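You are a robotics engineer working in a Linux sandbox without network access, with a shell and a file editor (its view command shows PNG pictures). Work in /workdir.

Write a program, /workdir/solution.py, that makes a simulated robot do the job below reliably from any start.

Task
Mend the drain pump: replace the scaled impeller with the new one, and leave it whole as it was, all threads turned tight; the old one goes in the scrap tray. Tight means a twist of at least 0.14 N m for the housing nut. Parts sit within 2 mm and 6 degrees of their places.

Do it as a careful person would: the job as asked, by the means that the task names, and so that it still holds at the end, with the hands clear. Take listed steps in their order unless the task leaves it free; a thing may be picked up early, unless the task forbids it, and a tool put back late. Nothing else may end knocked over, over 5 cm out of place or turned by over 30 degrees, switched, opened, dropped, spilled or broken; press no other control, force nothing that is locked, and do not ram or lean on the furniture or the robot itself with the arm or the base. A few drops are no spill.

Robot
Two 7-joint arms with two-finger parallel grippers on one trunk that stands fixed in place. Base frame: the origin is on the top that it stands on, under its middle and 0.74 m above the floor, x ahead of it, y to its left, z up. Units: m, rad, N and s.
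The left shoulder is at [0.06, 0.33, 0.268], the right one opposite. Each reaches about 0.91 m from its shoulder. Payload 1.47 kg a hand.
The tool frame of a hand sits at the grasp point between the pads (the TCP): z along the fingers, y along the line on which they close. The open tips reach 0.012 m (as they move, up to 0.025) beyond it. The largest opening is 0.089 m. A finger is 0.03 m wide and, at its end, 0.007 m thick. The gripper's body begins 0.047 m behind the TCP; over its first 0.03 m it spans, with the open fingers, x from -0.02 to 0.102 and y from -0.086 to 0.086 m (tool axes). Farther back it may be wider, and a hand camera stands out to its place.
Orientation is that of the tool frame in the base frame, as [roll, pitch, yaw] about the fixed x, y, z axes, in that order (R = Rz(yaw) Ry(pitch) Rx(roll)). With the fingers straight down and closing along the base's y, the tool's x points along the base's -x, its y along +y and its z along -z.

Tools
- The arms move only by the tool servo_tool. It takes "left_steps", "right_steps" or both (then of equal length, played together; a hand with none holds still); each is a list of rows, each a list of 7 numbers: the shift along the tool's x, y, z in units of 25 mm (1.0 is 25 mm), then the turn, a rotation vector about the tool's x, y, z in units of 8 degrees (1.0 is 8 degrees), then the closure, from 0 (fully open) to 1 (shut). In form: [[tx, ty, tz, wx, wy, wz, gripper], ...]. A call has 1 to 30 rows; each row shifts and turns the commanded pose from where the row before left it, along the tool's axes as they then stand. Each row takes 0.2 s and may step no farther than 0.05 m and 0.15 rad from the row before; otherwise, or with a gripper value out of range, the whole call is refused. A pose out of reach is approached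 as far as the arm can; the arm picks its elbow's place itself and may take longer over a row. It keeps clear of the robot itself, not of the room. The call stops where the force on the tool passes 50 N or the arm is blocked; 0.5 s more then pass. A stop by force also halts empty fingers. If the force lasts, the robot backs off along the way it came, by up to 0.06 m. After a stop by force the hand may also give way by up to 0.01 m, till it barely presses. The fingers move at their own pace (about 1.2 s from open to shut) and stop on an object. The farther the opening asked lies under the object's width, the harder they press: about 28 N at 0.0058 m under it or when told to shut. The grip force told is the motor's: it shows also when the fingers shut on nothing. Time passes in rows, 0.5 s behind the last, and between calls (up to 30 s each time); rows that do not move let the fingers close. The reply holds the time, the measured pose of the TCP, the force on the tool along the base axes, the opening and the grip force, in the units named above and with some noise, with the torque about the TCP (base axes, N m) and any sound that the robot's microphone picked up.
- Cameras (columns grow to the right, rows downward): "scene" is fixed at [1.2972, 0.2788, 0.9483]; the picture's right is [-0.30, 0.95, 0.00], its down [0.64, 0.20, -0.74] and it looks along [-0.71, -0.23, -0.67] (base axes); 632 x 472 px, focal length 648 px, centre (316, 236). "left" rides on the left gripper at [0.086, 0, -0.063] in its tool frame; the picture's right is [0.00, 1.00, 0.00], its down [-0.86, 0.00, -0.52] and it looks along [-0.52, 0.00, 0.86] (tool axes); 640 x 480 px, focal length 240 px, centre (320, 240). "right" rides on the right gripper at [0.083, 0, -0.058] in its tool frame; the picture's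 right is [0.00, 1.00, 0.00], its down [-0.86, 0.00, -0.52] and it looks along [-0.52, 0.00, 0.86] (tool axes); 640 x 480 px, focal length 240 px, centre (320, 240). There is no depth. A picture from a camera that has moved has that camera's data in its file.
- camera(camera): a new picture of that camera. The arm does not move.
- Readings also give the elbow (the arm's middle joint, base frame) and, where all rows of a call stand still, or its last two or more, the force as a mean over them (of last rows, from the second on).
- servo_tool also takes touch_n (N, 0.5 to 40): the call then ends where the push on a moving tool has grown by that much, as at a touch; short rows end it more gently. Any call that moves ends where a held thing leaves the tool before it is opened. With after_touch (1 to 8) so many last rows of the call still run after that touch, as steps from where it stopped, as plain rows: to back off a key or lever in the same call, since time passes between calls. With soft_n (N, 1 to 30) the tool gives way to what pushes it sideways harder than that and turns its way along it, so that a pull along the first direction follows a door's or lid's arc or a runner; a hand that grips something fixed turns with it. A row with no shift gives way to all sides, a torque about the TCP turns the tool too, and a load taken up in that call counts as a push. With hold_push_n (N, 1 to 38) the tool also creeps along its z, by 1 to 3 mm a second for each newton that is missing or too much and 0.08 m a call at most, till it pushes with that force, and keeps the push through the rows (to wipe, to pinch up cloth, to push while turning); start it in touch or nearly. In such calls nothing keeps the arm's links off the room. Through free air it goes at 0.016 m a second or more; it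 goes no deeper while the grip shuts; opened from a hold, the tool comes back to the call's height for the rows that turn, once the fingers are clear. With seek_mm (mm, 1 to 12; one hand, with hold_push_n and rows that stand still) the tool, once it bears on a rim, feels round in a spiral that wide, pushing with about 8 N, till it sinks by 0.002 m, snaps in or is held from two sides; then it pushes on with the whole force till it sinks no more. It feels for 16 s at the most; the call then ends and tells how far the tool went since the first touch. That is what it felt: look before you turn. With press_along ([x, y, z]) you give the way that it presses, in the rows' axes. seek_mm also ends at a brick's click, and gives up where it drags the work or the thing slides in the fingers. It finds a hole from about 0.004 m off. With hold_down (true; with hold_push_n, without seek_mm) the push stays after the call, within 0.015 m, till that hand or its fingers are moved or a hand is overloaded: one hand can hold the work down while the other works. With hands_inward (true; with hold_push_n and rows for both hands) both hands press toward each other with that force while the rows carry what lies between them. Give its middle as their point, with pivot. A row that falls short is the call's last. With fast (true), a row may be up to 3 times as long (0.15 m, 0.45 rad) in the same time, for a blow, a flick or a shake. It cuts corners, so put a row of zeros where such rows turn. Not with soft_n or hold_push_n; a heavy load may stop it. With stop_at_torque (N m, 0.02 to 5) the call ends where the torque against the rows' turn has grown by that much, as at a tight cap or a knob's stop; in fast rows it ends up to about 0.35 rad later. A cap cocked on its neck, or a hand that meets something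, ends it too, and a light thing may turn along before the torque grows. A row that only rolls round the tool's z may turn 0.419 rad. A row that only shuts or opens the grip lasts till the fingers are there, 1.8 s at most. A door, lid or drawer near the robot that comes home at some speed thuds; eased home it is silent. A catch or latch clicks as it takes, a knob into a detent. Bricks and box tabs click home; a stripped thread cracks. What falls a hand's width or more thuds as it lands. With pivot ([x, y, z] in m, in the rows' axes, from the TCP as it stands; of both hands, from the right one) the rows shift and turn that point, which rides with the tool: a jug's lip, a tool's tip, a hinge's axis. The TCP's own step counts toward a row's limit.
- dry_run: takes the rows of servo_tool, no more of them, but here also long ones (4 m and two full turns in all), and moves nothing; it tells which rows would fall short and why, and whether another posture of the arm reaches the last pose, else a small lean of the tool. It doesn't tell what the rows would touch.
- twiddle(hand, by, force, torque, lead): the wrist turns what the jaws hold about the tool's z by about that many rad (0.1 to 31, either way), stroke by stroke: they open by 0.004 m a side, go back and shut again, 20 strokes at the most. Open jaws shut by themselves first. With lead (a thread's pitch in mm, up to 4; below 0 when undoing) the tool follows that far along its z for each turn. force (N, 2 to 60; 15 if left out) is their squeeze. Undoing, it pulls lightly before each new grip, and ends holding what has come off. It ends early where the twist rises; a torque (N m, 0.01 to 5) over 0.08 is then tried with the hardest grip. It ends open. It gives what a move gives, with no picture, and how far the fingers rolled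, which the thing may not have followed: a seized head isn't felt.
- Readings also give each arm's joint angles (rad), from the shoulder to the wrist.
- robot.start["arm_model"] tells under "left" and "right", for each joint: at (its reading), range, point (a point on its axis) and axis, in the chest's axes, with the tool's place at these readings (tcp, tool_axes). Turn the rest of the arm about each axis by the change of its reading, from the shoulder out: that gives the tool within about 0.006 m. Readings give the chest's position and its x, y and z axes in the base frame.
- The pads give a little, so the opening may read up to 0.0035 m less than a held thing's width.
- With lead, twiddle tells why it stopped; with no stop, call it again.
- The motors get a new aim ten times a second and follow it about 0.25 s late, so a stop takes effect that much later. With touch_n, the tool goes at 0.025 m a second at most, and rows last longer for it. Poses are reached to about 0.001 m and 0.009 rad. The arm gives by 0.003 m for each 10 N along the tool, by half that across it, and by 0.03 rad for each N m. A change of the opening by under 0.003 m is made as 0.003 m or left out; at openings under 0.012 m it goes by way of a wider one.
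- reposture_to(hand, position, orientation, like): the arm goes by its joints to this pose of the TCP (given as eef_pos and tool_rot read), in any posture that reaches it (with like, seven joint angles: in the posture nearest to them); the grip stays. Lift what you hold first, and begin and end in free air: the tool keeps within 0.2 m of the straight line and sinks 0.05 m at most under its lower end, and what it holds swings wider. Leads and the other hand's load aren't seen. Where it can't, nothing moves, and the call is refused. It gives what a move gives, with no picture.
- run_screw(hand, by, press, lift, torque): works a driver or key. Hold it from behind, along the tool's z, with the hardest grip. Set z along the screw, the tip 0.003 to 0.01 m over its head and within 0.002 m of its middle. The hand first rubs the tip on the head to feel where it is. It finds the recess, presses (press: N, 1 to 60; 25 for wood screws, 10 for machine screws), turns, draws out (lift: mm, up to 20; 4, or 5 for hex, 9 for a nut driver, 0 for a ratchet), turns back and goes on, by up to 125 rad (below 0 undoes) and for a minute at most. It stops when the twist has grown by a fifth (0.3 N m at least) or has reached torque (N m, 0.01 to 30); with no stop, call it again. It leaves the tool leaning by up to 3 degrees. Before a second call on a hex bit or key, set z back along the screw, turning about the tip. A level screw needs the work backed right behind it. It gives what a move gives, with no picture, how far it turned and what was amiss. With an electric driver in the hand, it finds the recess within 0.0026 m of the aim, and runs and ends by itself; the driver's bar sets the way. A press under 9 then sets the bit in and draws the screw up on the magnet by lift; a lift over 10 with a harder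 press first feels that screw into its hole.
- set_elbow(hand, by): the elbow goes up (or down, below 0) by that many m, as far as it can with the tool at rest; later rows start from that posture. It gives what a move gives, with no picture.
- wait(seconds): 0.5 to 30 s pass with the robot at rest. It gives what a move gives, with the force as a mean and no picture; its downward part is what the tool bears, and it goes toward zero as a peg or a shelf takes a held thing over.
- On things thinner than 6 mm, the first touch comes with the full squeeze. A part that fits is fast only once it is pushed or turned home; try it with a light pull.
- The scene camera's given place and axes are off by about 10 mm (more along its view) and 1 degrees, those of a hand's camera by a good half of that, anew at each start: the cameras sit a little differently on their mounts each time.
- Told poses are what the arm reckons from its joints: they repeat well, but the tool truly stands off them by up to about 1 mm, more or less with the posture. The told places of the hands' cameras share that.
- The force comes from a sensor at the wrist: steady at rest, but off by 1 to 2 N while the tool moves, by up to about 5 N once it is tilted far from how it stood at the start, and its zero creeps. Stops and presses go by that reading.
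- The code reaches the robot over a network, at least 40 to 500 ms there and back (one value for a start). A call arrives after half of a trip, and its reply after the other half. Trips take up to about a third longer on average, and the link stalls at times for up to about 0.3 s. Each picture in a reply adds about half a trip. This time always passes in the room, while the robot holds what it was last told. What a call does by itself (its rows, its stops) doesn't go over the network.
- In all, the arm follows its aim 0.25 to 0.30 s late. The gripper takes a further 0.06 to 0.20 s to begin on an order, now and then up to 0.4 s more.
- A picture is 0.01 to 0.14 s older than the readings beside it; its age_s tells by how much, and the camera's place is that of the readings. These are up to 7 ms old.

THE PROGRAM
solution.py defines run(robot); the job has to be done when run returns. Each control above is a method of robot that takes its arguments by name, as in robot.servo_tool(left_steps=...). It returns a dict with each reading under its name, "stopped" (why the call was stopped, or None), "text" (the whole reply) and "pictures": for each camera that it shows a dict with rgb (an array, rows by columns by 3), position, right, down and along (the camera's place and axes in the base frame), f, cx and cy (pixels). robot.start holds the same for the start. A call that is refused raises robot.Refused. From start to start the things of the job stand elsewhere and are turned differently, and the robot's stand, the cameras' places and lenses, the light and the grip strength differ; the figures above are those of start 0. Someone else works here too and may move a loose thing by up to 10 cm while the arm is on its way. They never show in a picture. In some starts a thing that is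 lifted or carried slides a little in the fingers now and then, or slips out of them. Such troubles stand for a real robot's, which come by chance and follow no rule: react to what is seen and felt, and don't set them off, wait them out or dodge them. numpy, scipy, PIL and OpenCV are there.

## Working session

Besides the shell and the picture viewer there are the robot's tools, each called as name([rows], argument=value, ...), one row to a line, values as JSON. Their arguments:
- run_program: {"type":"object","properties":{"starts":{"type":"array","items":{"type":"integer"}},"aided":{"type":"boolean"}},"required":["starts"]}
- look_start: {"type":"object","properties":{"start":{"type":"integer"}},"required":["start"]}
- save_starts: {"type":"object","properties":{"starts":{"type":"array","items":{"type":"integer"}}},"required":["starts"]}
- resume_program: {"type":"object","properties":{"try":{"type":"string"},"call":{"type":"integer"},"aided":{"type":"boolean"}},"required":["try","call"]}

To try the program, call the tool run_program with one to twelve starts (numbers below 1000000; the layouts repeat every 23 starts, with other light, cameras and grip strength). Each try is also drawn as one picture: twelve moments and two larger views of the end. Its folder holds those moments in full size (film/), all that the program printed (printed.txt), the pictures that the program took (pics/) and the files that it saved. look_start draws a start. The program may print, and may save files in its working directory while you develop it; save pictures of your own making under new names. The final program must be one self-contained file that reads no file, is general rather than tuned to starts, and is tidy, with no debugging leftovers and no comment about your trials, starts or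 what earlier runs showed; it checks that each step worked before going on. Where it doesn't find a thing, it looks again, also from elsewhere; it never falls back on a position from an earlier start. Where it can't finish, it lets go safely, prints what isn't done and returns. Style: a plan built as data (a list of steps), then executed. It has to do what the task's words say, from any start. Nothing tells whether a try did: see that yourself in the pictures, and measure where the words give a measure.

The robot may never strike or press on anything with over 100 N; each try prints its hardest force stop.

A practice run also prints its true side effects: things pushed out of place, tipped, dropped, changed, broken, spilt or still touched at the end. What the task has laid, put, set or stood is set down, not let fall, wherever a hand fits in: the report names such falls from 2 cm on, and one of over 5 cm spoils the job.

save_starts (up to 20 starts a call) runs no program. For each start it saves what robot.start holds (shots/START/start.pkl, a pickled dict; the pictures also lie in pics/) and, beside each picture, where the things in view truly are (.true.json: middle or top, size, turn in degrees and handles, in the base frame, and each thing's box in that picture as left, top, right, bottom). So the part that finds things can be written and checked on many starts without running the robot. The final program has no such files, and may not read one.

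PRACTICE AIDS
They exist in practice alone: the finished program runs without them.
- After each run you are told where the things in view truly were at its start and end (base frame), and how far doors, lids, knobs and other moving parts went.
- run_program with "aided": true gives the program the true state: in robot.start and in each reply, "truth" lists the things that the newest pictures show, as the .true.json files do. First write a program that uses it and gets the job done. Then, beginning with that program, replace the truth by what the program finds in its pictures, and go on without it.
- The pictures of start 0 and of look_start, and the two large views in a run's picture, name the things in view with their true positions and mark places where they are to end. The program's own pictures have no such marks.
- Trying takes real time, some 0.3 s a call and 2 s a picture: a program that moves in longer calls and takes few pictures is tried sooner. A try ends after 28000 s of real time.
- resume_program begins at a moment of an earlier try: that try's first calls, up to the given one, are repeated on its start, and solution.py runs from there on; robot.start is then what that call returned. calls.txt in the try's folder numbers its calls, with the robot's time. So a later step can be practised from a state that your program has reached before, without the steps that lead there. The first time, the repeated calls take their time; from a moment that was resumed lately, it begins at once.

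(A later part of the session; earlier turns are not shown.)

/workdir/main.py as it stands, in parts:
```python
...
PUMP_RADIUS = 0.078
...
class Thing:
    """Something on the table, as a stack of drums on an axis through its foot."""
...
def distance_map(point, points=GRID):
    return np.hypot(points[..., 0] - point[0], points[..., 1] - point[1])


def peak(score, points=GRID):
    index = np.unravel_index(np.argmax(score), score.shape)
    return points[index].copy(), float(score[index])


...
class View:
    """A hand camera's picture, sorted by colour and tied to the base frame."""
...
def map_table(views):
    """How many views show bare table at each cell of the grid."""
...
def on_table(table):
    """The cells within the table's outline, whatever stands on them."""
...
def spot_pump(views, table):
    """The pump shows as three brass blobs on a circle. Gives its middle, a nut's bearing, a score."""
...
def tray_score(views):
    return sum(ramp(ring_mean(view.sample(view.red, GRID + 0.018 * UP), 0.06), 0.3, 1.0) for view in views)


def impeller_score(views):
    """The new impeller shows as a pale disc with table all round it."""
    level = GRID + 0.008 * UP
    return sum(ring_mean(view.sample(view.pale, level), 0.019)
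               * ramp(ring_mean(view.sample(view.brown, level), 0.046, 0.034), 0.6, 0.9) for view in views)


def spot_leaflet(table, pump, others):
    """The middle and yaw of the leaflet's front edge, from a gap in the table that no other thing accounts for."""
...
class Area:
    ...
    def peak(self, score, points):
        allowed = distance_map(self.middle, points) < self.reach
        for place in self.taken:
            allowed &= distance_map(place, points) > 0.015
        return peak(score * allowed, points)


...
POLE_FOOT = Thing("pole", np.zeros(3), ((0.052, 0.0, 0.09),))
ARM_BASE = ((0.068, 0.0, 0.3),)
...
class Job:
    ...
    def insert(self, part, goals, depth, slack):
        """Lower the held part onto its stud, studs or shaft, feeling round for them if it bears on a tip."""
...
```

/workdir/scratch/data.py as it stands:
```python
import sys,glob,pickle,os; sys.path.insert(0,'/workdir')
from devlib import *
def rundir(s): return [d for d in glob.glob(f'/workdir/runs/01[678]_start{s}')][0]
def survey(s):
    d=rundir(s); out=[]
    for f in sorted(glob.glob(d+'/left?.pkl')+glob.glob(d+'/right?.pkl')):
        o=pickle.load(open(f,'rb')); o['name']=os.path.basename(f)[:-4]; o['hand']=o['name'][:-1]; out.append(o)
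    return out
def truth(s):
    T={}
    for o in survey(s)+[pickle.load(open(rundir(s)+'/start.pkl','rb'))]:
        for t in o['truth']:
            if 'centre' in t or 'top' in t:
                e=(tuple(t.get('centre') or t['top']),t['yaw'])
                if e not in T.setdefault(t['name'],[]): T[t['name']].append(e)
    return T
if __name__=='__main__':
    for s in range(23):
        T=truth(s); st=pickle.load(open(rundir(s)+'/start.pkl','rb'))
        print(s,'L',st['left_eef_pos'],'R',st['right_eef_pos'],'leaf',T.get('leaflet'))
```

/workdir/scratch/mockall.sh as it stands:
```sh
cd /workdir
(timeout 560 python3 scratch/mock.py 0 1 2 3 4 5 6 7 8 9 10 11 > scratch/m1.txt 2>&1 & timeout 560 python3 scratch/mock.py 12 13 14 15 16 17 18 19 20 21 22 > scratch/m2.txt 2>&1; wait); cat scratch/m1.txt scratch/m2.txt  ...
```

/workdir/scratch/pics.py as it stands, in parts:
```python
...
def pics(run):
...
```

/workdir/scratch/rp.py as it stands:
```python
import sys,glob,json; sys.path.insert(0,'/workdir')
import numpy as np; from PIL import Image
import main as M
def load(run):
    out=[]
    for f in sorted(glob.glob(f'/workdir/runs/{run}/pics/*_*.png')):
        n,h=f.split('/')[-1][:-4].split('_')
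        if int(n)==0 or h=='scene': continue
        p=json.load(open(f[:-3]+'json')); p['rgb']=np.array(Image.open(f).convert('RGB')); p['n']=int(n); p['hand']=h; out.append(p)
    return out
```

```bash
cd /workdir && cat scratch/mock.py; grep -n "sighting" scratch/mock*.py probes.py harness.py
```

```text
"""kinematic mock: checks the planning on all layouts"""
import types,sys,time,pickle,copy; sys.path.insert(0,'/workdir'); sys.path.insert(0,'/workdir/scratch')
import main; from main import *
import data
np.set_printoptions(precision=3,suppress=True,linewidth=200)
class Fake:
    class Refused(Exception): pass
    def __init__(s,st):
        s.start=pickle.load(open(data.rundir(st)+'/start.pkl','rb')); s.r={k:v for k,v in s.start.items() if k not in('pictures',)}
        s.neck=0; s.t=0; s.mingap=(1,''); s.log=[]; s.calls=0
    def bind(s,job): s.job=job; s.arms={a.name:a for a in job.arms}
    def setq(s,h,q):
        a=s.arms[h]; _,_,p,ax=a.forward(q[None]); s.r=dict(s.r)
        s.r[h+'_joint angles']=q.tolist(); s.r[h+'_eef_pos']=p[0].tolist(); s.r[h+'_tool_rot']=Rotation.from_matrix(ax[0]).as_euler('xyz').tolist()
        if s.job.room.leaflet is not None:
            c,r=a.balls(q[None],a.opening); g=(leaflet_gap(c,s.job.room.leaflet)-r).min()
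            if g<s.mingap[0]: s.mingap=(g,h,q)
    def reposture_to(s,hand,position,orientation,like):
        s.calls+=1; s.t+=3; s.setq(hand,np.array(like)); s.r['stopped']=None; return s.r
    def servo_tool(s,left_steps=None,right_steps=None,**g):
        h='left' if left_steps else 'right'; rows=left_steps or right_steps; a=s.arms[h]; s.calls+=1
        q=np.array(s.r[h+'_joint angles']); _,_,p,ax=a.forward(q[None]); p,ax=p[0],ax[0]
        assert len(rows)<=30
        s.t+=0.9
        for r in rows:
            d=np.array(r[:3])*0.025; w=np.radians(np.array(r[3:6])*8); s.t+=max(0.2,np.linalg.norm(d)/0.025 if 'touch_n' in g else 0)
            assert np.linalg.norm(d)<=0.05 and (np.linalg.norm(w)<=0.15 or (np.abs(r[:5]).max()==0 and abs(w[2])<=0.419)),r
            assert 0<=r[6]<=1
            p=p+ax@d; ax=ax@Rotation.from_rotvec(w).as_matrix()
            if np.abs(r[:6]).max()>0:
                q0=q; q,ok=a.inverse(p[None],ax[None],q[None]); q=q[0]
                if not ok[0] and (abs(q[6])>3.05 or np.linalg.norm(a.forward(q[None])[2][0]-p)>0.002) or abs(q[6]-q0[6])>1: print('   !! row not reached',h,q,p)
                s.setq(h,q)
        s.r=dict(s.r); w=(1-rows[-1][6])*WIDEST
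        if w<0.001: w=s.neck
        s.r[h+'_gripper_width']=w; s.r['stopped']=None
        if 'stop_at_torque' in g and s.nut.turned<4.5: s.r['stopped']='torque'
        s.r[h+'_torque']=[0,0,0.2 if w==s.neck else 0]
        return s.r
    def camera(s,camera): s.t+=0.5; return {'pictures':{camera:None}}
def runmock(st,verbose=False):
    f=Fake(st); job=Job(f); f.bind(job); T=data.truth(st)
    views=[View(o['pic'],np.zeros(6)) for o in data.survey(st)]
    Arm.look=lambda self: (f.camera(self.name),types.SimpleNamespace(yaw=yaw_of(self.axes)))[1]
    rv=Job.read_views
    def read(self): self.views=views; return rv(self)
    job.read_views=lambda: read(job)
    (c,yaw),=T['pump housing'][:1]; yaw=np.radians(yaw-90); mid=at_height(c,0)-0.006*heading(yaw)
    main.calibrate=lambda *a:(np.zeros(6),mid,yaw)
    main.housing_tint=lambda *a:0
    job.locate=lambda *a:True; job.sighting=lambda *a:types.SimpleNamespace(match=lambda *a:1)
    main.locate_tray=lambda v,a:(at_height(T['scrap tray'][0][0],0),np.radians(T['scrap tray'][0][1]))
    main.locate_scaled=lambda v,a:(1,0)
    def lower(arm,point,*a): arm.move(point); return 0
    job.lower=lower
    out=[]
    pk=Job.pick; sd=Job.let_go; sk=Job.carry
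    def pick(arm,part,grips): grip=grips[0]; f.neck=part.kind.neck; out.append(f"{arm.name[0]}^{part.name[:3]}"+(f"t{np.degrees(tilt_of(grip.axes)):.0f}" if abs(tilt_of(grip.axes))>.05 else '')+(f"s{grip.joints[2]:.1f}" if grip.joints[2] else '')); pk(job,arm,part,grips)
    def setd(arm,foot,grips,place): grip=grips[0]; out.append(f"{arm.name[0]}v{place[:2]}{foot[:2].round(2)}"+(f"t{np.degrees(tilt_of(grip.axes)):.0f}" if abs(tilt_of(grip.axes))>.05 else '')); sd(job,arm,foot,grips,place)
    def setd(arm,place,level): out.append(f"{arm.name[0]}v{place[:2]}{arm.point[:2].round(2) if place!='pump' else ''}"+(f"t{np.degrees(tilt_of(arm.axes)):.0f}" if abs(tilt_of(arm.axes))>.05 else '')); sd(job,arm,place,level)
    def carry(arm,goals,back):
        job.use(arm); g=next((g for g,b in product(goals[:16],(0,1,2)) if arm.skim(g,back,b)),None); out.append('~' if g else '/'); return (g or arm.travel(goals,back)).point
    job.pick=pick; job.let_go=setd; job.carry=carry
    t0=time.time(); ok=True
    for title,step,*names in PLAN:
        parts=[job.parts[n] for n in names]
        if parts: f.neck=parts[0].kind.neck; f.nut=parts[0]
        if verbose: print(title,round(f.t),round(time.time()-t0,1))
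        if not job.attempt(step,*parts): print('FAILED',title); ok=False; break
    spans=[round(job.turning_place(job.parts[n])[1],1) for n in NUTS] if ok else 0
    print(st,job.worker and job.worker.name,[round(float(job.room.clearance(a.pivots[1],[])),2) for a in job.arms],'spans',spans,len(job.parts['housing'].grip_yaws),'t',round(f.t),'calls',f.calls,'cpu',round(time.time()-t0),'leafgap',round(f.mingap[0],3),' '.join(out))
if __name__=='__main__':
    for st in sys.argv[1:]:
        try: runmock(int(st),len(sys.argv)==2)
        except Exception as e:
            if len(sys.argv)==2: raise
            print(st,'EXC',repr(e))
scratch/mock.py:51:    job.locate=lambda *a:True; job.sighting=lambda *a:types.SimpleNamespace(match=lambda *a:1)
scratch/mockr.py:14:    job.locate=lambda *a:True; job.sighting=lambda *a:types.SimpleNamespace(match=lambda *a:1)
```

```bash
cd /workdir && sed -i 's/job.sighting=lambda/main.Sighting=lambda/' scratch/mock.py scratch/mockr.py && sh scratch/mockall.sh 140
```

```text
 1 0 right [0.11, 0.32] spans [2.4, 2.4, 2.4] 3 t 991 calls 388 cpu 13 leafgap 0.032 ~ rvta[ 0.35 -0.09] ~ rvta[0.52 0.02] ~ rvta[ 0.41
 1 1 right [0.2, 0.32] spans [0.6, 1.8, 2.4] 2 t 1264 calls 559 cpu 17 leafgap 0.077 ~ rvta[0.32 0.19] ~ rvta[ 0.26 -0.08] ~ rvta[0.14 
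 1 2 right [0.11, 0.32] spans [2.4, 2.4, 2.4] 3 t 907 calls 359 cpu 11 leafgap 0.045 ~ rvta[ 0.22 -0.12] ~ rvta[ 0.5  -0.03] ~ rvta[ 0.
 1 3 right [0.27, 0.28] spans [2.4, 0.4, 2.4] 3 t 1409 calls 651 cpu 17 leafgap 0.079 ~ rvta[ 0.16 -0.12] ~ rvta[0.21 0.21] ~ rvta[ 0.2
 1 4 left [0.29, 0.26] spans [2.4, 2.4, 1.1] 3 t 1126 calls 457 cpu 18 leafgap 0.049 ~ lvta[ 0.2  -0.22] ~ lvta[ 0.21 -0.28] ~ lvta[-0.
 1 5 right [0.21, 0.32] spans [2.4, 0.4, 2.4] 3 t 1397 calls 645 cpu 16 leafgap 0.022 ~ rvta[ 0.15 -0.12] ~ rvta[0.21 0.21] ~ rvta[ 0.2
 1 6 right [0.22, 0.32] spans [2.4, 2.4, 2.4] 3 t 980 calls 386 cpu 17 leafgap 0.038 ~ rvta[ 0.23 -0.11] ~ rvta[0.32 0.14] ~ rvta[ 0.18
 1 7 right [0.12, 0.32] spans [2.4, 2.4, 2.4] 3 t 979 calls 385 cpu 13 leafgap 0.013 ~ rvta[0.44 0.2 ] ~ rvta[0.52 0.08] ~ rvta[ 0.44 -
 1   the scrap tray, the leaflet or the new impeller is not in plain sight
 1 8 EXC AttributeError("'types.SimpleNamespace' object has no attribute 'sample'")
 1 9 right [0.25, 0.32] spans [2.4, 2.4, 2.4] 3 t 1043 calls 405 cpu 14 leafgap 0.088 ~ rvta[ 0.15 -0.12] ~ rvta[0.21 0.22] ~ rvta[0.27
 1 10 right [0.1, 0.32] spans [2.4, 2.4, 2.4] 3 t 988 calls 389 cpu 13 leafgap 0.01 ~ rvta[ 0.23 -0.12] ~ rvta[0.52 0.06] ~ rvta[ 0.35 
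 1 11 right [0.22, 0.32] spans [2.4, 2.4, 2.4] 3 t 1027 calls 401 cpu 20 leafgap 0.013 ~ rvta[ 0.23 -0.11] ~ rvta[0.32 0.14] ~ rvta[ 0.
 1 12 left [0.31, 0.25] spans [2.4, 2.4, 2.4] 3 t 908 calls 361 cpu 12 leafgap 0.099 ~ lvta[ 0.32 -0.04] ~ lvta[0.32 0.02] ~ lvta[ 0.09
 1 13 left [0.32, 0.32] spans [2.4, 0.5, 2.4] 3 t 1243 calls 558 cpu 11 leafgap 0.025 ~ lvta[ 0.27 -0.21] ~ lvta[ 0.26 -0.27] ~ lvta[0.
 1 14 left [0.31, 0.26] spans [2.4, 2.4, 2.4] 3 t 907 calls 359 cpu 12 leafgap 0.107 ~ lvta[0.21 0.03] ~ lvta[ 0.27 -0.11] ~ lvta[ 0.26
 1 15 left [0.32, 0.32] spans [2.4, 0.5, 2.4] 3 t 1299 calls 577 cpu 22 leafgap 0.009 ~ lvta[ 0.26 -0.23] ~ lvta[ 0.28 -0.15] ~ lvta[0.
 1 16 left [0.31, 0.26] spans [2.4, 2.4, 2.4] 3 t 990 calls 390 cpu 13 leafgap 0.079 ~ lvta[0.23 0.1 ] ~ lvta[ 0.32 -0.1 ] ~ lvta[ 0.26
 1 17 left [0.32, 0.24] spans [2.4, 2.4, 2.4] 3 t 923 calls 363 cpu 12 leafgap 0.109 ~ lvta[ 0.27 -0.08] ~ lvta[0.26 0.15] ~ lvta[ 0.23
 1 18 left [0.32, 0.28] spans [2.4, 2.4, 2.4] 3 t 984 calls 389 cpu 13 leafgap 0.104 ~ lvta[0.23 0.1 ] ~ lvta[ 0.32 -0.11] ~ lvta[ 0.26
 1 19 left [0.32, 0.29] spans [2.4, 2.4, 2.4] 3 t 938 calls 366 cpu 11 leafgap 0.126 ~ lvta[0.23 0.1 ] ~ lvta[ 0.32 -0.1 ] ~ lvta[0.17 
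 1 20 right [0.25, 0.28] spans [2.4, 2.4, 2.4] 2 t 987 calls 389 cpu 14 leafgap 0.126 ~ rvta[ 0.3 -0. ] ~ rvta[0.32 0.08] ~ rvta[ 0.12 
 1 21 left [0.32, 0.32] spans [2.4, 0.5, 2.4] 3 t 1263 calls 563 cpu 11 leafgap 0.014 ~ lvta[ 0.28 -0.14] ~ lvta[0.27 0.09] ~ lvta[0.27
 1 22 right [0.1, 0.32] spans [2.4, 2.4, 2.4] 3 t 963 calls 376 cpu 12 leafgap 0.009 ~ rvta[ 0.23 -0.12] ~ rvta[0.52 0.06] ~ rvta[ 0.35
```

```bash
cd /workdir && cp main.py solution.py && cp main.py scratch/v_c.py && python3 -c "import solution"
```

```text
(no output)
```

run_program(starts=[690,691,692,693,694,695,696,697,698,699,700,701], aided=false)

```text
start 690: the program ran to its end; ended at 1024 s after 447 calls; force stops 0; side effects: none; picture: runs/041_start690/film.png
truly, at the start (base frame, m): new impeller middle [0.275, -0.155, 0.013], turned -63.0 degrees; pump housing middle [0.375, 0.056, 0.085], turned 45.0 degrees; housing nut middle [0.335, 0.096, 0.08], turned 45.0 degrees; housing nut middle [0.356, 0.011, 0.08], turned 45.0 degrees; housing nut middle [0.42, 0.075, 0.08], turned 45.0 degrees; scaled impeller middle [0.371, 0.06, 0.073], turned 45.0 degrees; scrap tray top [0.505, 0.244, 0.004], turned 84.0 degrees; leaflet middle [0.243, 0.262, 0.133], turned 45.0 degrees; scrap tray middle [0.505, 0.244, 0.013], turned 84.0 degrees
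truly, at the end (base frame, m): new impeller middle [0.371, 0.06, 0.073], turned -75.0 degrees; pump housing middle [0.375, 0.056, 0.085], turned 45.0 degrees; housing nut middle [0.335, 0.096, 0.08], turned -72.0 degrees; housing nut middle [0.356, 0.011, 0.08], turned 149.0 degrees; housing nut middle [0.42, 0.075, 0.08], turned -68.0 degrees; scaled impeller middle [0.504, 0.242, 0.017], turned -90.0 degrees; scrap tray top [0.505, 0.244, 0.004], turned 84.0 degrees
survey the table
measure the pump
unscrew the first nut
lay the first nut aside
unscrew the second nut
lay the second nut aside
unscrew the third nut
lay the third nut aside
lift the housing off and lay it aside
put the scaled impeller in the scrap tray
set the new impeller on the shaft
set the housing on the studs
screw the first nut on tight
screw the second nut on tight
screw the third nut on tight
take the hands away
The pump is mended.

start 691: the program ran to its end; ended at 1427 s after 669 calls; force stops 0; side effects: none; picture: runs/041_start691/film.png
truly, at the start (base frame, m): new impeller middle [0.167, -0.082, 0.013], turned -46.0 degrees; pump housing middle [0.176, 0.205, 0.085], turned 90.0 degrees; housing nut middle [0.119, 0.205, 0.08], turned 90.0 degrees; housing nut middle [0.194, 0.16, 0.08], turned 90.0 degrees; housing nut middle [0.194, 0.25, 0.08], turned 90.0 degrees; scaled impeller middle [0.17, 0.205, 0.073], turned 90.0 degrees; scrap tray top [0.14, 0.539, 0.004], turned 129.0 degrees; scrap tray middle [0.14, 0.539, 0.013], turned 129.0 degrees
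truly, at the end (base frame, m): new impeller middle [0.169, 0.205, 0.073], turned -31.0 degrees; pump housing middle [0.176, 0.205, 0.085], turned 90.0 degrees; housing nut middle [0.119, 0.205, 0.08], turned 69.0 degrees; housing nut middle [0.194, 0.16, 0.08], turned 39.0 degrees; housing nut middle [0.194, 0.25, 0.08], turned 100.0 degrees; scaled impeller middle [0.139, 0.537, 0.017], turned 120.0 degrees; scrap tray top [0.14, 0.539, 0.004], turned 129.0 degrees
survey the table
measure the pump
unscrew the first nut
lay the first nut aside
unscrew the second nut
lay the second nut aside
unscrew the third nut
lay the third nut aside
lift the housing off and lay it aside
put the scaled impeller in the scrap tray
set the new impeller on the shaft
set the housing on the studs
  the housing slipped out of the fingers
screw the first nut on tight
screw the second nut on tight
screw the third nut on tight
take the hands away
The pump is mended.

start 692: the program ran to its end; ended at 921 s after 422 calls; force stops 0; side effects: none; picture: runs/041_start692/film.png
truly, at the start (base frame, m): new impeller middle [0.251, -0.063, 0.013], turned -160.0 degrees; pump housing middle [0.375, 0.056, 0.085], turned 45.0 degrees; housing nut middle [0.335, 0.096, 0.08], turned 45.0 degrees; housing nut middle [0.356, 0.011, 0.08], turned 45.0 degrees; housing nut middle [0.42, 0.075, 0.08], turned 45.0 degrees; scrap tray top [0.513, 0.172, 0.004], turned -57.0 degrees; leaflet middle [0.226, 0.243, 0.133], turned 47.0 degrees; scrap tray middle [0.513, 0.172, 0.013], turned -57.0 degrees
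truly, at the end (base frame, m): new impeller middle [0.371, 0.061, 0.073], turned -135.0 degrees; pump housing middle [0.376, 0.056, 0.085], turned 45.0 degrees; housing nut middle [0.335, 0.096, 0.08], turned -89.0 degrees; housing nut middle [0.356, 0.011, 0.08], turned -66.0 degrees; housing nut middle [0.42, 0.075, 0.08], turned -47.0 degrees; scaled impeller middle [0.513, 0.171, 0.017], turned 45.0 degrees; scrap tray top [0.513, 0.172, 0.004], turned -57.0 degrees
survey the table
measure the pump
unscrew the first nut
lay the first nut aside
unscrew the second nut
lay the second nut aside
unscrew the third nut
lay the third nut aside
lift the housing off and lay it aside
put the scaled impeller in the scrap tray
set the new impeller on the shaft
set the housing on the studs
screw the first nut on tight
screw the second nut on tight
screw the third nut on tight
take the hands away
The pump is mended.

start 693: the program did not end by itself; ended at 325 s after 187 calls; force stops 0; side effects: none; picture: runs/041_start693/film.png
truly, at the start (base frame, m): new impeller middle [0.083, -0.114, 0.013], turned -89.0 degrees; pump housing middle [0.076, 0.155, 0.085], turned 90.0 degrees; housing nut middle [0.019, 0.155, 0.08], turned 90.0 degrees; housing nut middle [0.094, 0.11, 0.08], turned 90.0 degrees; housing nut middle [0.094, 0.2, 0.08], turned 90.0 degrees; scaled impeller middle [0.07, 0.155, 0.073], turned 90.0 degrees
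truly, at the end (base frame, m): new impeller middle [0.083, -0.114, 0.013], turned -89.0 degrees; pump housing middle [0.076, 0.155, 0.085], turned 90.0 degrees; housing nut middle [0.019, 0.155, 0.08], turned 90.0 degrees; housing nut middle [0.094, 0.11, 0.08], turned 90.0 degrees; housing nut middle [0.094, 0.2, 0.08], turned 90.0 degrees; scaled impeller middle [0.07, 0.155, 0.073], turned 90.0 degrees; scrap tray top [0.049, 0.522, 0.004], turned 110.0 degrees
survey the table
  the scrap tray, the leaflet or the new impeller is not in plain sight
  the scrap tray, the leaflet or the new impeller is not in plain sight
  the scrap tray, the leaflet or the new impeller is not in plain sight
  the scrap tray, the leaflet or the new impeller is not in plain sight
  the scrap tray, the leaflet or the new impeller is not in plain sight
  the scrap tray, the leaflet or the new impeller is not in plain sight
  the scrap tray, the leaflet or the new impeller is not in plain sight

start 694: the program ran to its end; ended at 1375 s after 604 calls; force stops 0; side effects: none; picture: runs/041_start694/film.png
truly, at the start (base frame, m): new impeller middle [0.125, -0.571, 0.013], turned -20.0 degrees; pump housing middle [0.076, -0.145, 0.085], turned 90.0 degrees; housing nut middle [0.019, -0.145, 0.08], turned 90.0 degrees; housing nut middle [0.094, -0.19, 0.08], turned 90.0 degrees; housing nut middle [0.094, -0.1, 0.08], turned 90.0 degrees; scaled impeller middle [0.07, -0.145, 0.073], turned 90.0 degrees; scrap tray top [0.128, 0.12, 0.004], turned 107.0 degrees; scrap tray middle [0.128, 0.12, 0.013], turned 107.0 degrees
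truly, at the end (base frame, m): new impeller middle [0.07, -0.145, 0.073], turned 90.0 degrees; pump housing middle [0.076, -0.146, 0.085], turned 90.0 degrees; housing nut middle [0.019, -0.145, 0.08], turned 3.0 degrees; housing nut middle [0.094, -0.19, 0.08], turned -27.0 degrees; housing nut middle [0.094, -0.1, 0.08], turned 119.0 degrees; scaled impeller middle [0.131, 0.112, 0.017], turned 75.0 degrees; scrap tray top [0.128, 0.12, 0.004], turned 107.0 degrees
survey the table
measure the pump
unscrew the first nut
lay the first nut aside
unscrew the second nut
  the second nut slipped out of the fingers
lay the second nut aside
unscrew the third nut
lay the third nut aside
lift the housing off and lay it aside
put the scaled impeller in the scrap tray
set the new impeller on the shaft
set the housing on the studs
screw the first nut on tight
screw the second nut on tight
screw the third nut on tight
take the hands away
The pump is mended.

start 695: the program ran to its end; ended at 1606 s after 774 calls; force stops 0; side effects: none; picture: runs/041_start695/film.png
truly, at the start (base frame, m): new impeller middle [0.083, -0.21, 0.013], turned -78.0 degrees; pump housing middle [0.076, 0.155, 0.085], turned 90.0 degrees; housing nut middle [0.019, 0.155, 0.08], turned 90.0 degrees; housing nut middle [0.094, 0.11, 0.08], turned 90.0 degrees; housing nut middle [0.094, 0.2, 0.08], turned 90.0 degrees; scaled impeller middle [0.07, 0.155, 0.073], turned 90.0 degrees; scrap tray middle [0.148, 0.494, 0.013], turned 117.0 degrees
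truly, at the end (base frame, m): new impeller middle [0.07, 0.154, 0.073], turned -90.0 degrees; pump housing middle [0.076, 0.155, 0.085], turned 90.0 degrees; housing nut middle [0.019, 0.155, 0.08], turned -163.0 degrees; housing nut middle [0.094, 0.11, 0.08], turned 113.0 degrees; housing nut middle [0.094, 0.2, 0.08], turned 53.0 degrees
survey the table
measure the pump
unscrew the first nut
lay the first nut aside
unscrew the second nut
lay the second nut aside
unscrew the third nut
lay the third nut aside
lift the housing off and lay it aside
put the scaled impeller in the scrap tray
set the new impeller on the shaft
set the housing on the studs
screw the first nut on tight
screw the second nut on tight
screw the third nut on tight
take the hands away
The pump is mended.

start 696: the program ran to its end; ended at 1190 s after 549 calls; force stops 0; side effects: none; picture: runs/041_start696/film.png
truly, at the start (base frame, m): new impeller middle [0.211, -0.172, 0.013], turned -145.0 degrees; pump housing middle [0.176, 0.155, 0.085], turned 90.0 degrees; housing nut middle [0.119, 0.155, 0.08], turned 90.0 degrees; housing nut middle [0.194, 0.11, 0.08], turned 90.0 degrees; housing nut middle [0.194, 0.2, 0.08], turned 90.0 degrees; scrap tray top [0.035, 0.167, 0.004], turned 90.0 degrees
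truly, at the end (base frame, m): new impeller middle [0.17, 0.155, 0.073], turned -30.0 degrees; pump housing middle [0.177, 0.155, 0.085], turned 90.0 degrees; housing nut middle [0.119, 0.155, 0.08], turned 46.0 degrees; housing nut middle [0.194, 0.11, 0.08], turned 101.0 degrees; housing nut middle [0.194, 0.2, 0.08], turned -38.0 degrees; scaled impeller middle [0.038, 0.167, 0.017], turned -136.0 degrees; scrap tray top [0.035, 0.167, 0.004], turned 90.0 degrees
survey the table
measure the pump
unscrew the first nut
lay the first nut aside
unscrew the second nut
lay the second nut aside
unscrew the third nut
lay the third nut aside
lift the housing off and lay it aside
put the scaled impeller in the scrap tray
set the new impeller on the shaft
set the housing on the studs
screw the first nut on tight
screw the second nut on tight
screw the third nut on tight
take the hands away
The pump is mended.

start 697: the program ran to its end; ended at 1013 s after 459 calls; force stops 0; side effects: none; picture: runs/041_start697/film.png
truly, at the start (base frame, m): new impeller middle [0.131, -0.035, 0.013], turned 166.0 degrees; pump housing middle [0.375, 0.056, 0.085], turned 45.0 degrees; housing nut middle [0.335, 0.096, 0.08], turned 45.0 degrees; housing nut middle [0.356, 0.011, 0.08], turned 45.0 degrees; housing nut middle [0.42, 0.075, 0.08], turned 45.0 degrees; scrap tray top [0.616, 0.235, 0.004], turned 80.0 degrees; leaflet middle [0.257, 0.26, 0.133], turned 56.0 degrees; scrap tray middle [0.616, 0.235, 0.013], turned 80.0 degrees
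truly, at the end (base frame, m): pump housing middle [0.375, 0.056, 0.085], turned 45.0 degrees; housing nut middle [0.335, 0.096, 0.08], turned -77.0 degrees; housing nut middle [0.356, 0.011, 0.08], turned 74.0 degrees; housing nut middle [0.42, 0.075, 0.08], turned -48.0 degrees; scaled impeller middle [0.615, 0.233, 0.017], turned 75.0 degrees; scrap tray top [0.616, 0.235, 0.004], turned 80.0 degrees
survey the table
measure the pump
unscrew the first nut
lay the first nut aside
unscrew the second nut
lay the second nut aside
unscrew the third nut
lay the third nut aside
lift the housing off and lay it aside
put the scaled impeller in the scrap tray
set the new impeller on the shaft
set the housing on the studs
screw the first nut on tight
screw the second nut on tight
screw the third nut on tight
take the hands away
The pump is mended.

start 698: the program ran to its end; ended at 1472 s after 758 calls; force stops 0; side effects: none; picture: runs/041_start698/film.png
truly, at the start (base frame, m): new impeller middle [0.013, 0.495, 0.013], turned -70.0 degrees; pump housing middle [0.124, 0.145, 0.085], turned -90.0 degrees; housing nut middle [0.181, 0.145, 0.08], turned -90.0 degrees; housing nut middle [0.106, 0.19, 0.08], turned -90.0 degrees; housing nut middle [0.106, 0.1, 0.08], turned -90.0 degrees; scrap tray top [0.202, -0.112, 0.004], turned -85.0 degrees; leaflet middle [0.489, 0.16, 0.133], turned -84.0 degrees; scrap tray middle [0.202, -0.112, 0.013], turned -85.0 degrees
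truly, at the end (base frame, m): new impeller middle [0.13, 0.145, 0.073], turned 150.0 degrees; pump housing middle [0.124, 0.145, 0.085], turned -90.0 degrees; housing nut middle [0.181, 0.145, 0.08], turned 177.0 degrees; housing nut middle [0.106, 0.19, 0.08], turned -32.0 degrees; housing nut middle [0.106, 0.1, 0.08], turned -161.0 degrees; scaled impeller middle [0.202, -0.112, 0.017], turned -120.0 degrees; scrap tray top [0.202, -0.112, 0.004], turned -85.0 degrees
survey the table
  the scrap tray, the leaflet or the new impeller is not in plain sight
measure the pump
unscrew the first nut
lay the first nut aside
unscrew the second nut
lay the second nut aside
unscrew the third nut
lay the third nut aside
lift the housing off and lay it aside
put the scaled impeller in the scrap tray
set the new impeller on the shaft
set the housing on the studs
screw the first nut on tight
screw the second nut on tight
screw the third nut on tight
take the hands away
The pump is mended.

start 699: the program ran to its end; ended at 1149 s after 506 calls; force stops 0; side effects: none; picture: runs/041_start699/film.png
truly, at the start (base frame, m): new impeller middle [0.171, -0.243, 0.013], turned 7.0 degrees; pump housing middle [0.126, 0.105, 0.085], turned 90.0 degrees; housing nut middle [0.069, 0.105, 0.08], turned 90.0 degrees; housing nut middle [0.144, 0.06, 0.08], turned 90.0 degrees; housing nut middle [0.144, 0.15, 0.08], turned 90.0 degrees; scrap tray top [0.185, 0.457, 0.004], turned 53.0 degrees; scrap tray middle [0.185, 0.457, 0.013], turned 53.0 degrees
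truly, at the end (base frame, m): new impeller middle [0.12, 0.105, 0.073], turned 30.0 degrees; pump housing middle [0.126, 0.104, 0.085], turned 90.0 degrees; housing nut middle [0.069, 0.105, 0.08], turned 127.0 degrees; housing nut middle [0.144, 0.06, 0.08], turned 106.0 degrees; housing nut middle [0.144, 0.15, 0.08], turned -17.0 degrees; scaled impeller middle [0.184, 0.46, 0.017], turned -121.0 degrees; scrap tray top [0.185, 0.457, 0.004], turned 53.0 degrees
survey the table
measure the pump
unscrew the first nut
lay the first nut aside
unscrew the second nut
lay the second nut aside
unscrew the third nut
lay the third nut aside
lift the housing off and lay it aside
put the scaled impeller in the scrap tray
set the new impeller on the shaft
set the housing on the studs
screw the first nut on tight
screw the second nut on tight
screw the third nut on tight
take the hands away
The pump is mended.

start 700: the program ran to its end; ended at 1172 s after 531 calls; force stops 0; side effects: none; picture: runs/041_start700/film.png
truly, at the start (base frame, m): new impeller middle [0.081, -0.119, 0.013], turned 38.0 degrees; pump housing middle [0.375, 0.056, 0.085], turned 45.0 degrees; housing nut middle [0.335, 0.096, 0.08], turned 45.0 degrees; housing nut middle [0.356, 0.011, 0.08], turned 45.0 degrees; housing nut middle [0.42, 0.075, 0.08], turned 45.0 degrees; scaled impeller middle [0.371, 0.06, 0.073], turned 45.0 degrees; scrap tray top [0.529, 0.383, 0.004], turned 19.0 degrees; leaflet middle [0.213, 0.232, 0.133], turned 45.0 degrees
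truly, at the end (base frame, m): new impeller middle [0.371, 0.06, 0.073], turned 45.0 degrees; pump housing middle [0.376, 0.056, 0.085], turned 45.0 degrees; housing nut middle [0.335, 0.096, 0.08], turned -101.0 degrees; housing nut middle [0.356, 0.011, 0.08], turned -63.0 degrees; housing nut middle [0.42, 0.075, 0.08], turned -77.0 degrees; scaled impeller middle [0.528, 0.381, 0.017], turned 105.0 degrees; scrap tray top [0.529, 0.383, 0.004], turned 19.0 degrees
survey the table
measure the pump
unscrew the first nut
lay the first nut aside
unscrew the second nut
lay the second nut aside
unscrew the third nut
lay the third nut aside
lift the housing off and lay it aside
put the scaled impeller in the scrap tray
set the new impeller on the shaft
set the housing on the studs
  the housing slipped out of the fingers
screw the first nut on tight
  the first nut is not between the fingers
screw the second nut on tight
screw the third nut on tight
take the hands away
The pump is mended.

start 701: the program ran to its end; ended at 1088 s after 456 calls; force stops 0; side effects: none; picture: runs/041_start701/film.png
truly, at the start (base frame, m): new impeller middle [0.157, -0.15, 0.013], turned 9.0 degrees; pump housing middle [0.176, 0.155, 0.085], turned 90.0 degrees; housing nut middle [0.119, 0.155, 0.08], turned 90.0 degrees; housing nut middle [0.194, 0.11, 0.08], turned 90.0 degrees; housing nut middle [0.194, 0.2, 0.08], turned 90.0 degrees; scrap tray top [0.256, 0.464, 0.004], turned 74.0 degrees; scrap tray middle [0.256, 0.464, 0.013], turned 74.0 degrees
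truly, at the end (base frame, m): new impeller middle [0.17, 0.155, 0.073], turned 151.0 degrees; pump housing middle [0.177, 0.155, 0.085], turned 90.0 degrees; housing nut middle [0.119, 0.155, 0.08], turned 28.0 degrees; housing nut middle [0.194, 0.11, 0.08], turned 81.0 degrees; housing nut middle [0.194, 0.2, 0.08], turned -8.0 degrees; scaled impeller middle [0.255, 0.46, 0.017], turned -165.0 degrees; scrap tray top [0.256, 0.464, 0.004], turned 74.0 degrees
survey the table
measure the pump
unscrew the first nut
lay the first nut aside
unscrew the second nut
lay the second nut aside
unscrew the third nut
lay the third nut aside
lift the housing off and lay it aside
put the scaled impeller in the scrap tray
set the new impeller on the shaft
set the housing on the studs
screw the first nut on tight
screw the second nut on tight
screw the third nut on tight
take the hands away
The pump is mended.
```

```bash
cd /workdir; ls runs/041_start693 runs/041_start693/pics | head -60; tail -5 runs/041_start693/calls.txt | cut -c1-250; cat runs/041_start693/printed.txt | tail -12; ls runs/041_start693/pics/*.png | wc -l
```

```text
runs/041_start693:
calls.txt
film
film.png
pics
printed.txt
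solution.py

runs/041_start693/pics:
000_left.json
000_left.png
000_right.json
000_right.png
000_scene.json
000_scene.png
007_left.json
007_left.png
009_left.json
009_left.png
012_left.json
012_left.png
014_left.json
014_left.png
017_left.json
017_left.png
022_right.json
022_right.png
025_right.json
025_right.png
027_right.json
027_right.png
029_right.json
029_right.png
032_right.json
032_right.png
040_left.json
040_left.png
043_left.json
043_left.png
045_left.json
045_left.png
047_left.json
047_left.png
050_left.json
050_left.png
055_right.json
055_right.png
057_right.json
057_right.png
060_right.json
060_right.png
062_right.json
062_right.png
065_right.json
065_right.png
073_left.json
073_left.png
076_left.json
076_left.png
078_left.json
183 319.7 s servo_tool
184 320.8 s reposture_to
185 322.3 s reposture_to
186 322.6 s camera
187 324.6 s reposture_to
survey the table
  the scrap tray, the leaflet or the new impeller is not in plain sight
  the scrap tray, the leaflet or the new impeller is not in plain sight
  the scrap tray, the leaflet or the new impeller is not in plain sight
  the scrap tray, the leaflet or the new impeller is not in plain sight
  the scrap tray, the leaflet or the new impeller is not in plain sight
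  the scrap tray, the leaflet or the new impeller is not in plain sight
  the scrap tray, the leaflet or the new impeller is not in plain sight
74
```

View /workdir/runs/041_start693/film.png

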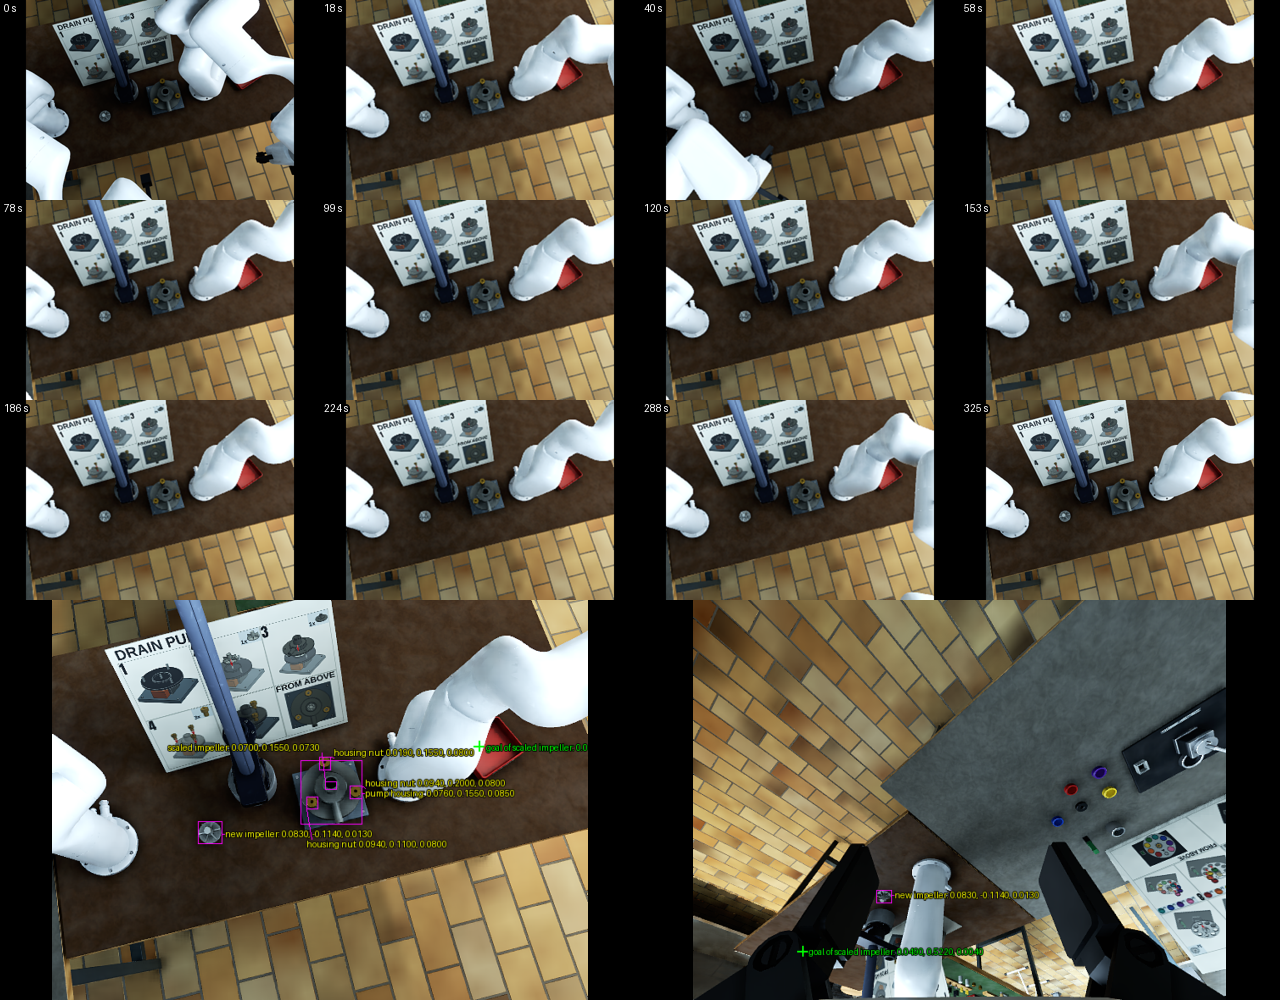

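```bash
cd /workdir && cat > scratch/sv693.py <<'E'
import sys; sys.path.insert(0,'/workdir'); sys.path.insert(0,'/workdir/scratch')
import rp, numpy as np, cv2
from main import *
from PIL import Image
run=sys.argv[1]; pics=rp.load(run)
for n in map(int,sys.argv[2:]):
    views=[View(p,np.zeros(6)) for p in pics[:n]]
    table=map_table(views); mid,b,sc=spot_pump(views,table)
    pump=Thing('pump',mid,((PUMP_RADIUS,0,0.112),),b+np.pi)
    el=on_table(table)&(distance_map(pump.foot)>0.09)
    tray,ts=peak(tray_score(views)*el); imp,isx=peak(impeller_score(views)*el)
    others=[POLE_FOOT,Thing('t',tray,((0.06,0,0),)),*(Thing('b',np.array([0.06,y,0]),ARM_BASE) for y in(.33,-.33))]
    print(n,'pump',mid,sc,'tray',tray,ts,'imp',imp,isx,'leaf',spot_leaflet(table,pump,others),'anytray',peak(tray_score(views)))
    Image.fromarray(np.clip(table*50,0,255).astype(np.uint8)[::-1,::-1]).resize((1000,750)).save(f'/tmp/table{n}.png')
rows=[]
for v in views[:10]:
    a=v.rgb.astype(np.uint8); m=a.copy(); m[v.table]=(0,200,0); m[v.floor]=(200,200,0); m[v.red>0.5]=(255,0,255)
    rows.append(np.vstack([cv2.resize(np.clip(255*(a/255.)**0.7,0,255).astype(np.uint8),(384,288)),cv2.resize(m,(384,288))]))
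Image.fromarray(np.vstack([np.hstack(rows[:5]),np.hstack(rows[5:])])).save('/tmp/sv.png')
print('MB a view',sum(x.nbytes for x in vars(views[0]).values() if hasattr(x,'nbytes'))/1e6)
E
python3 scratch/sv693.py 041_start693 10 20
```

```text
10 pump [0.064 0.164 0.   ] 2.7248172760009766 tray [0.008 0.448 0.   ] 0.26728373765945435 imp [ 0.088 -0.104  0.   ] 1.732431411743164 leaf None anytray (array([0.032, 0.524, 0.   ]), 3.7986223697662354)
20 pump [0.064 0.164 0.   ] 6.547378063201904 tray [-0.5 -1.   0. ] 0.0 imp [ 0.08  -0.108  0.   ] 3.1549911499023438 leaf [-0.072       0.044       1.73151608] anytray (array([0.036, 0.528, 0.   ]), 7.894256591796875)
MB a view 13.20976
```

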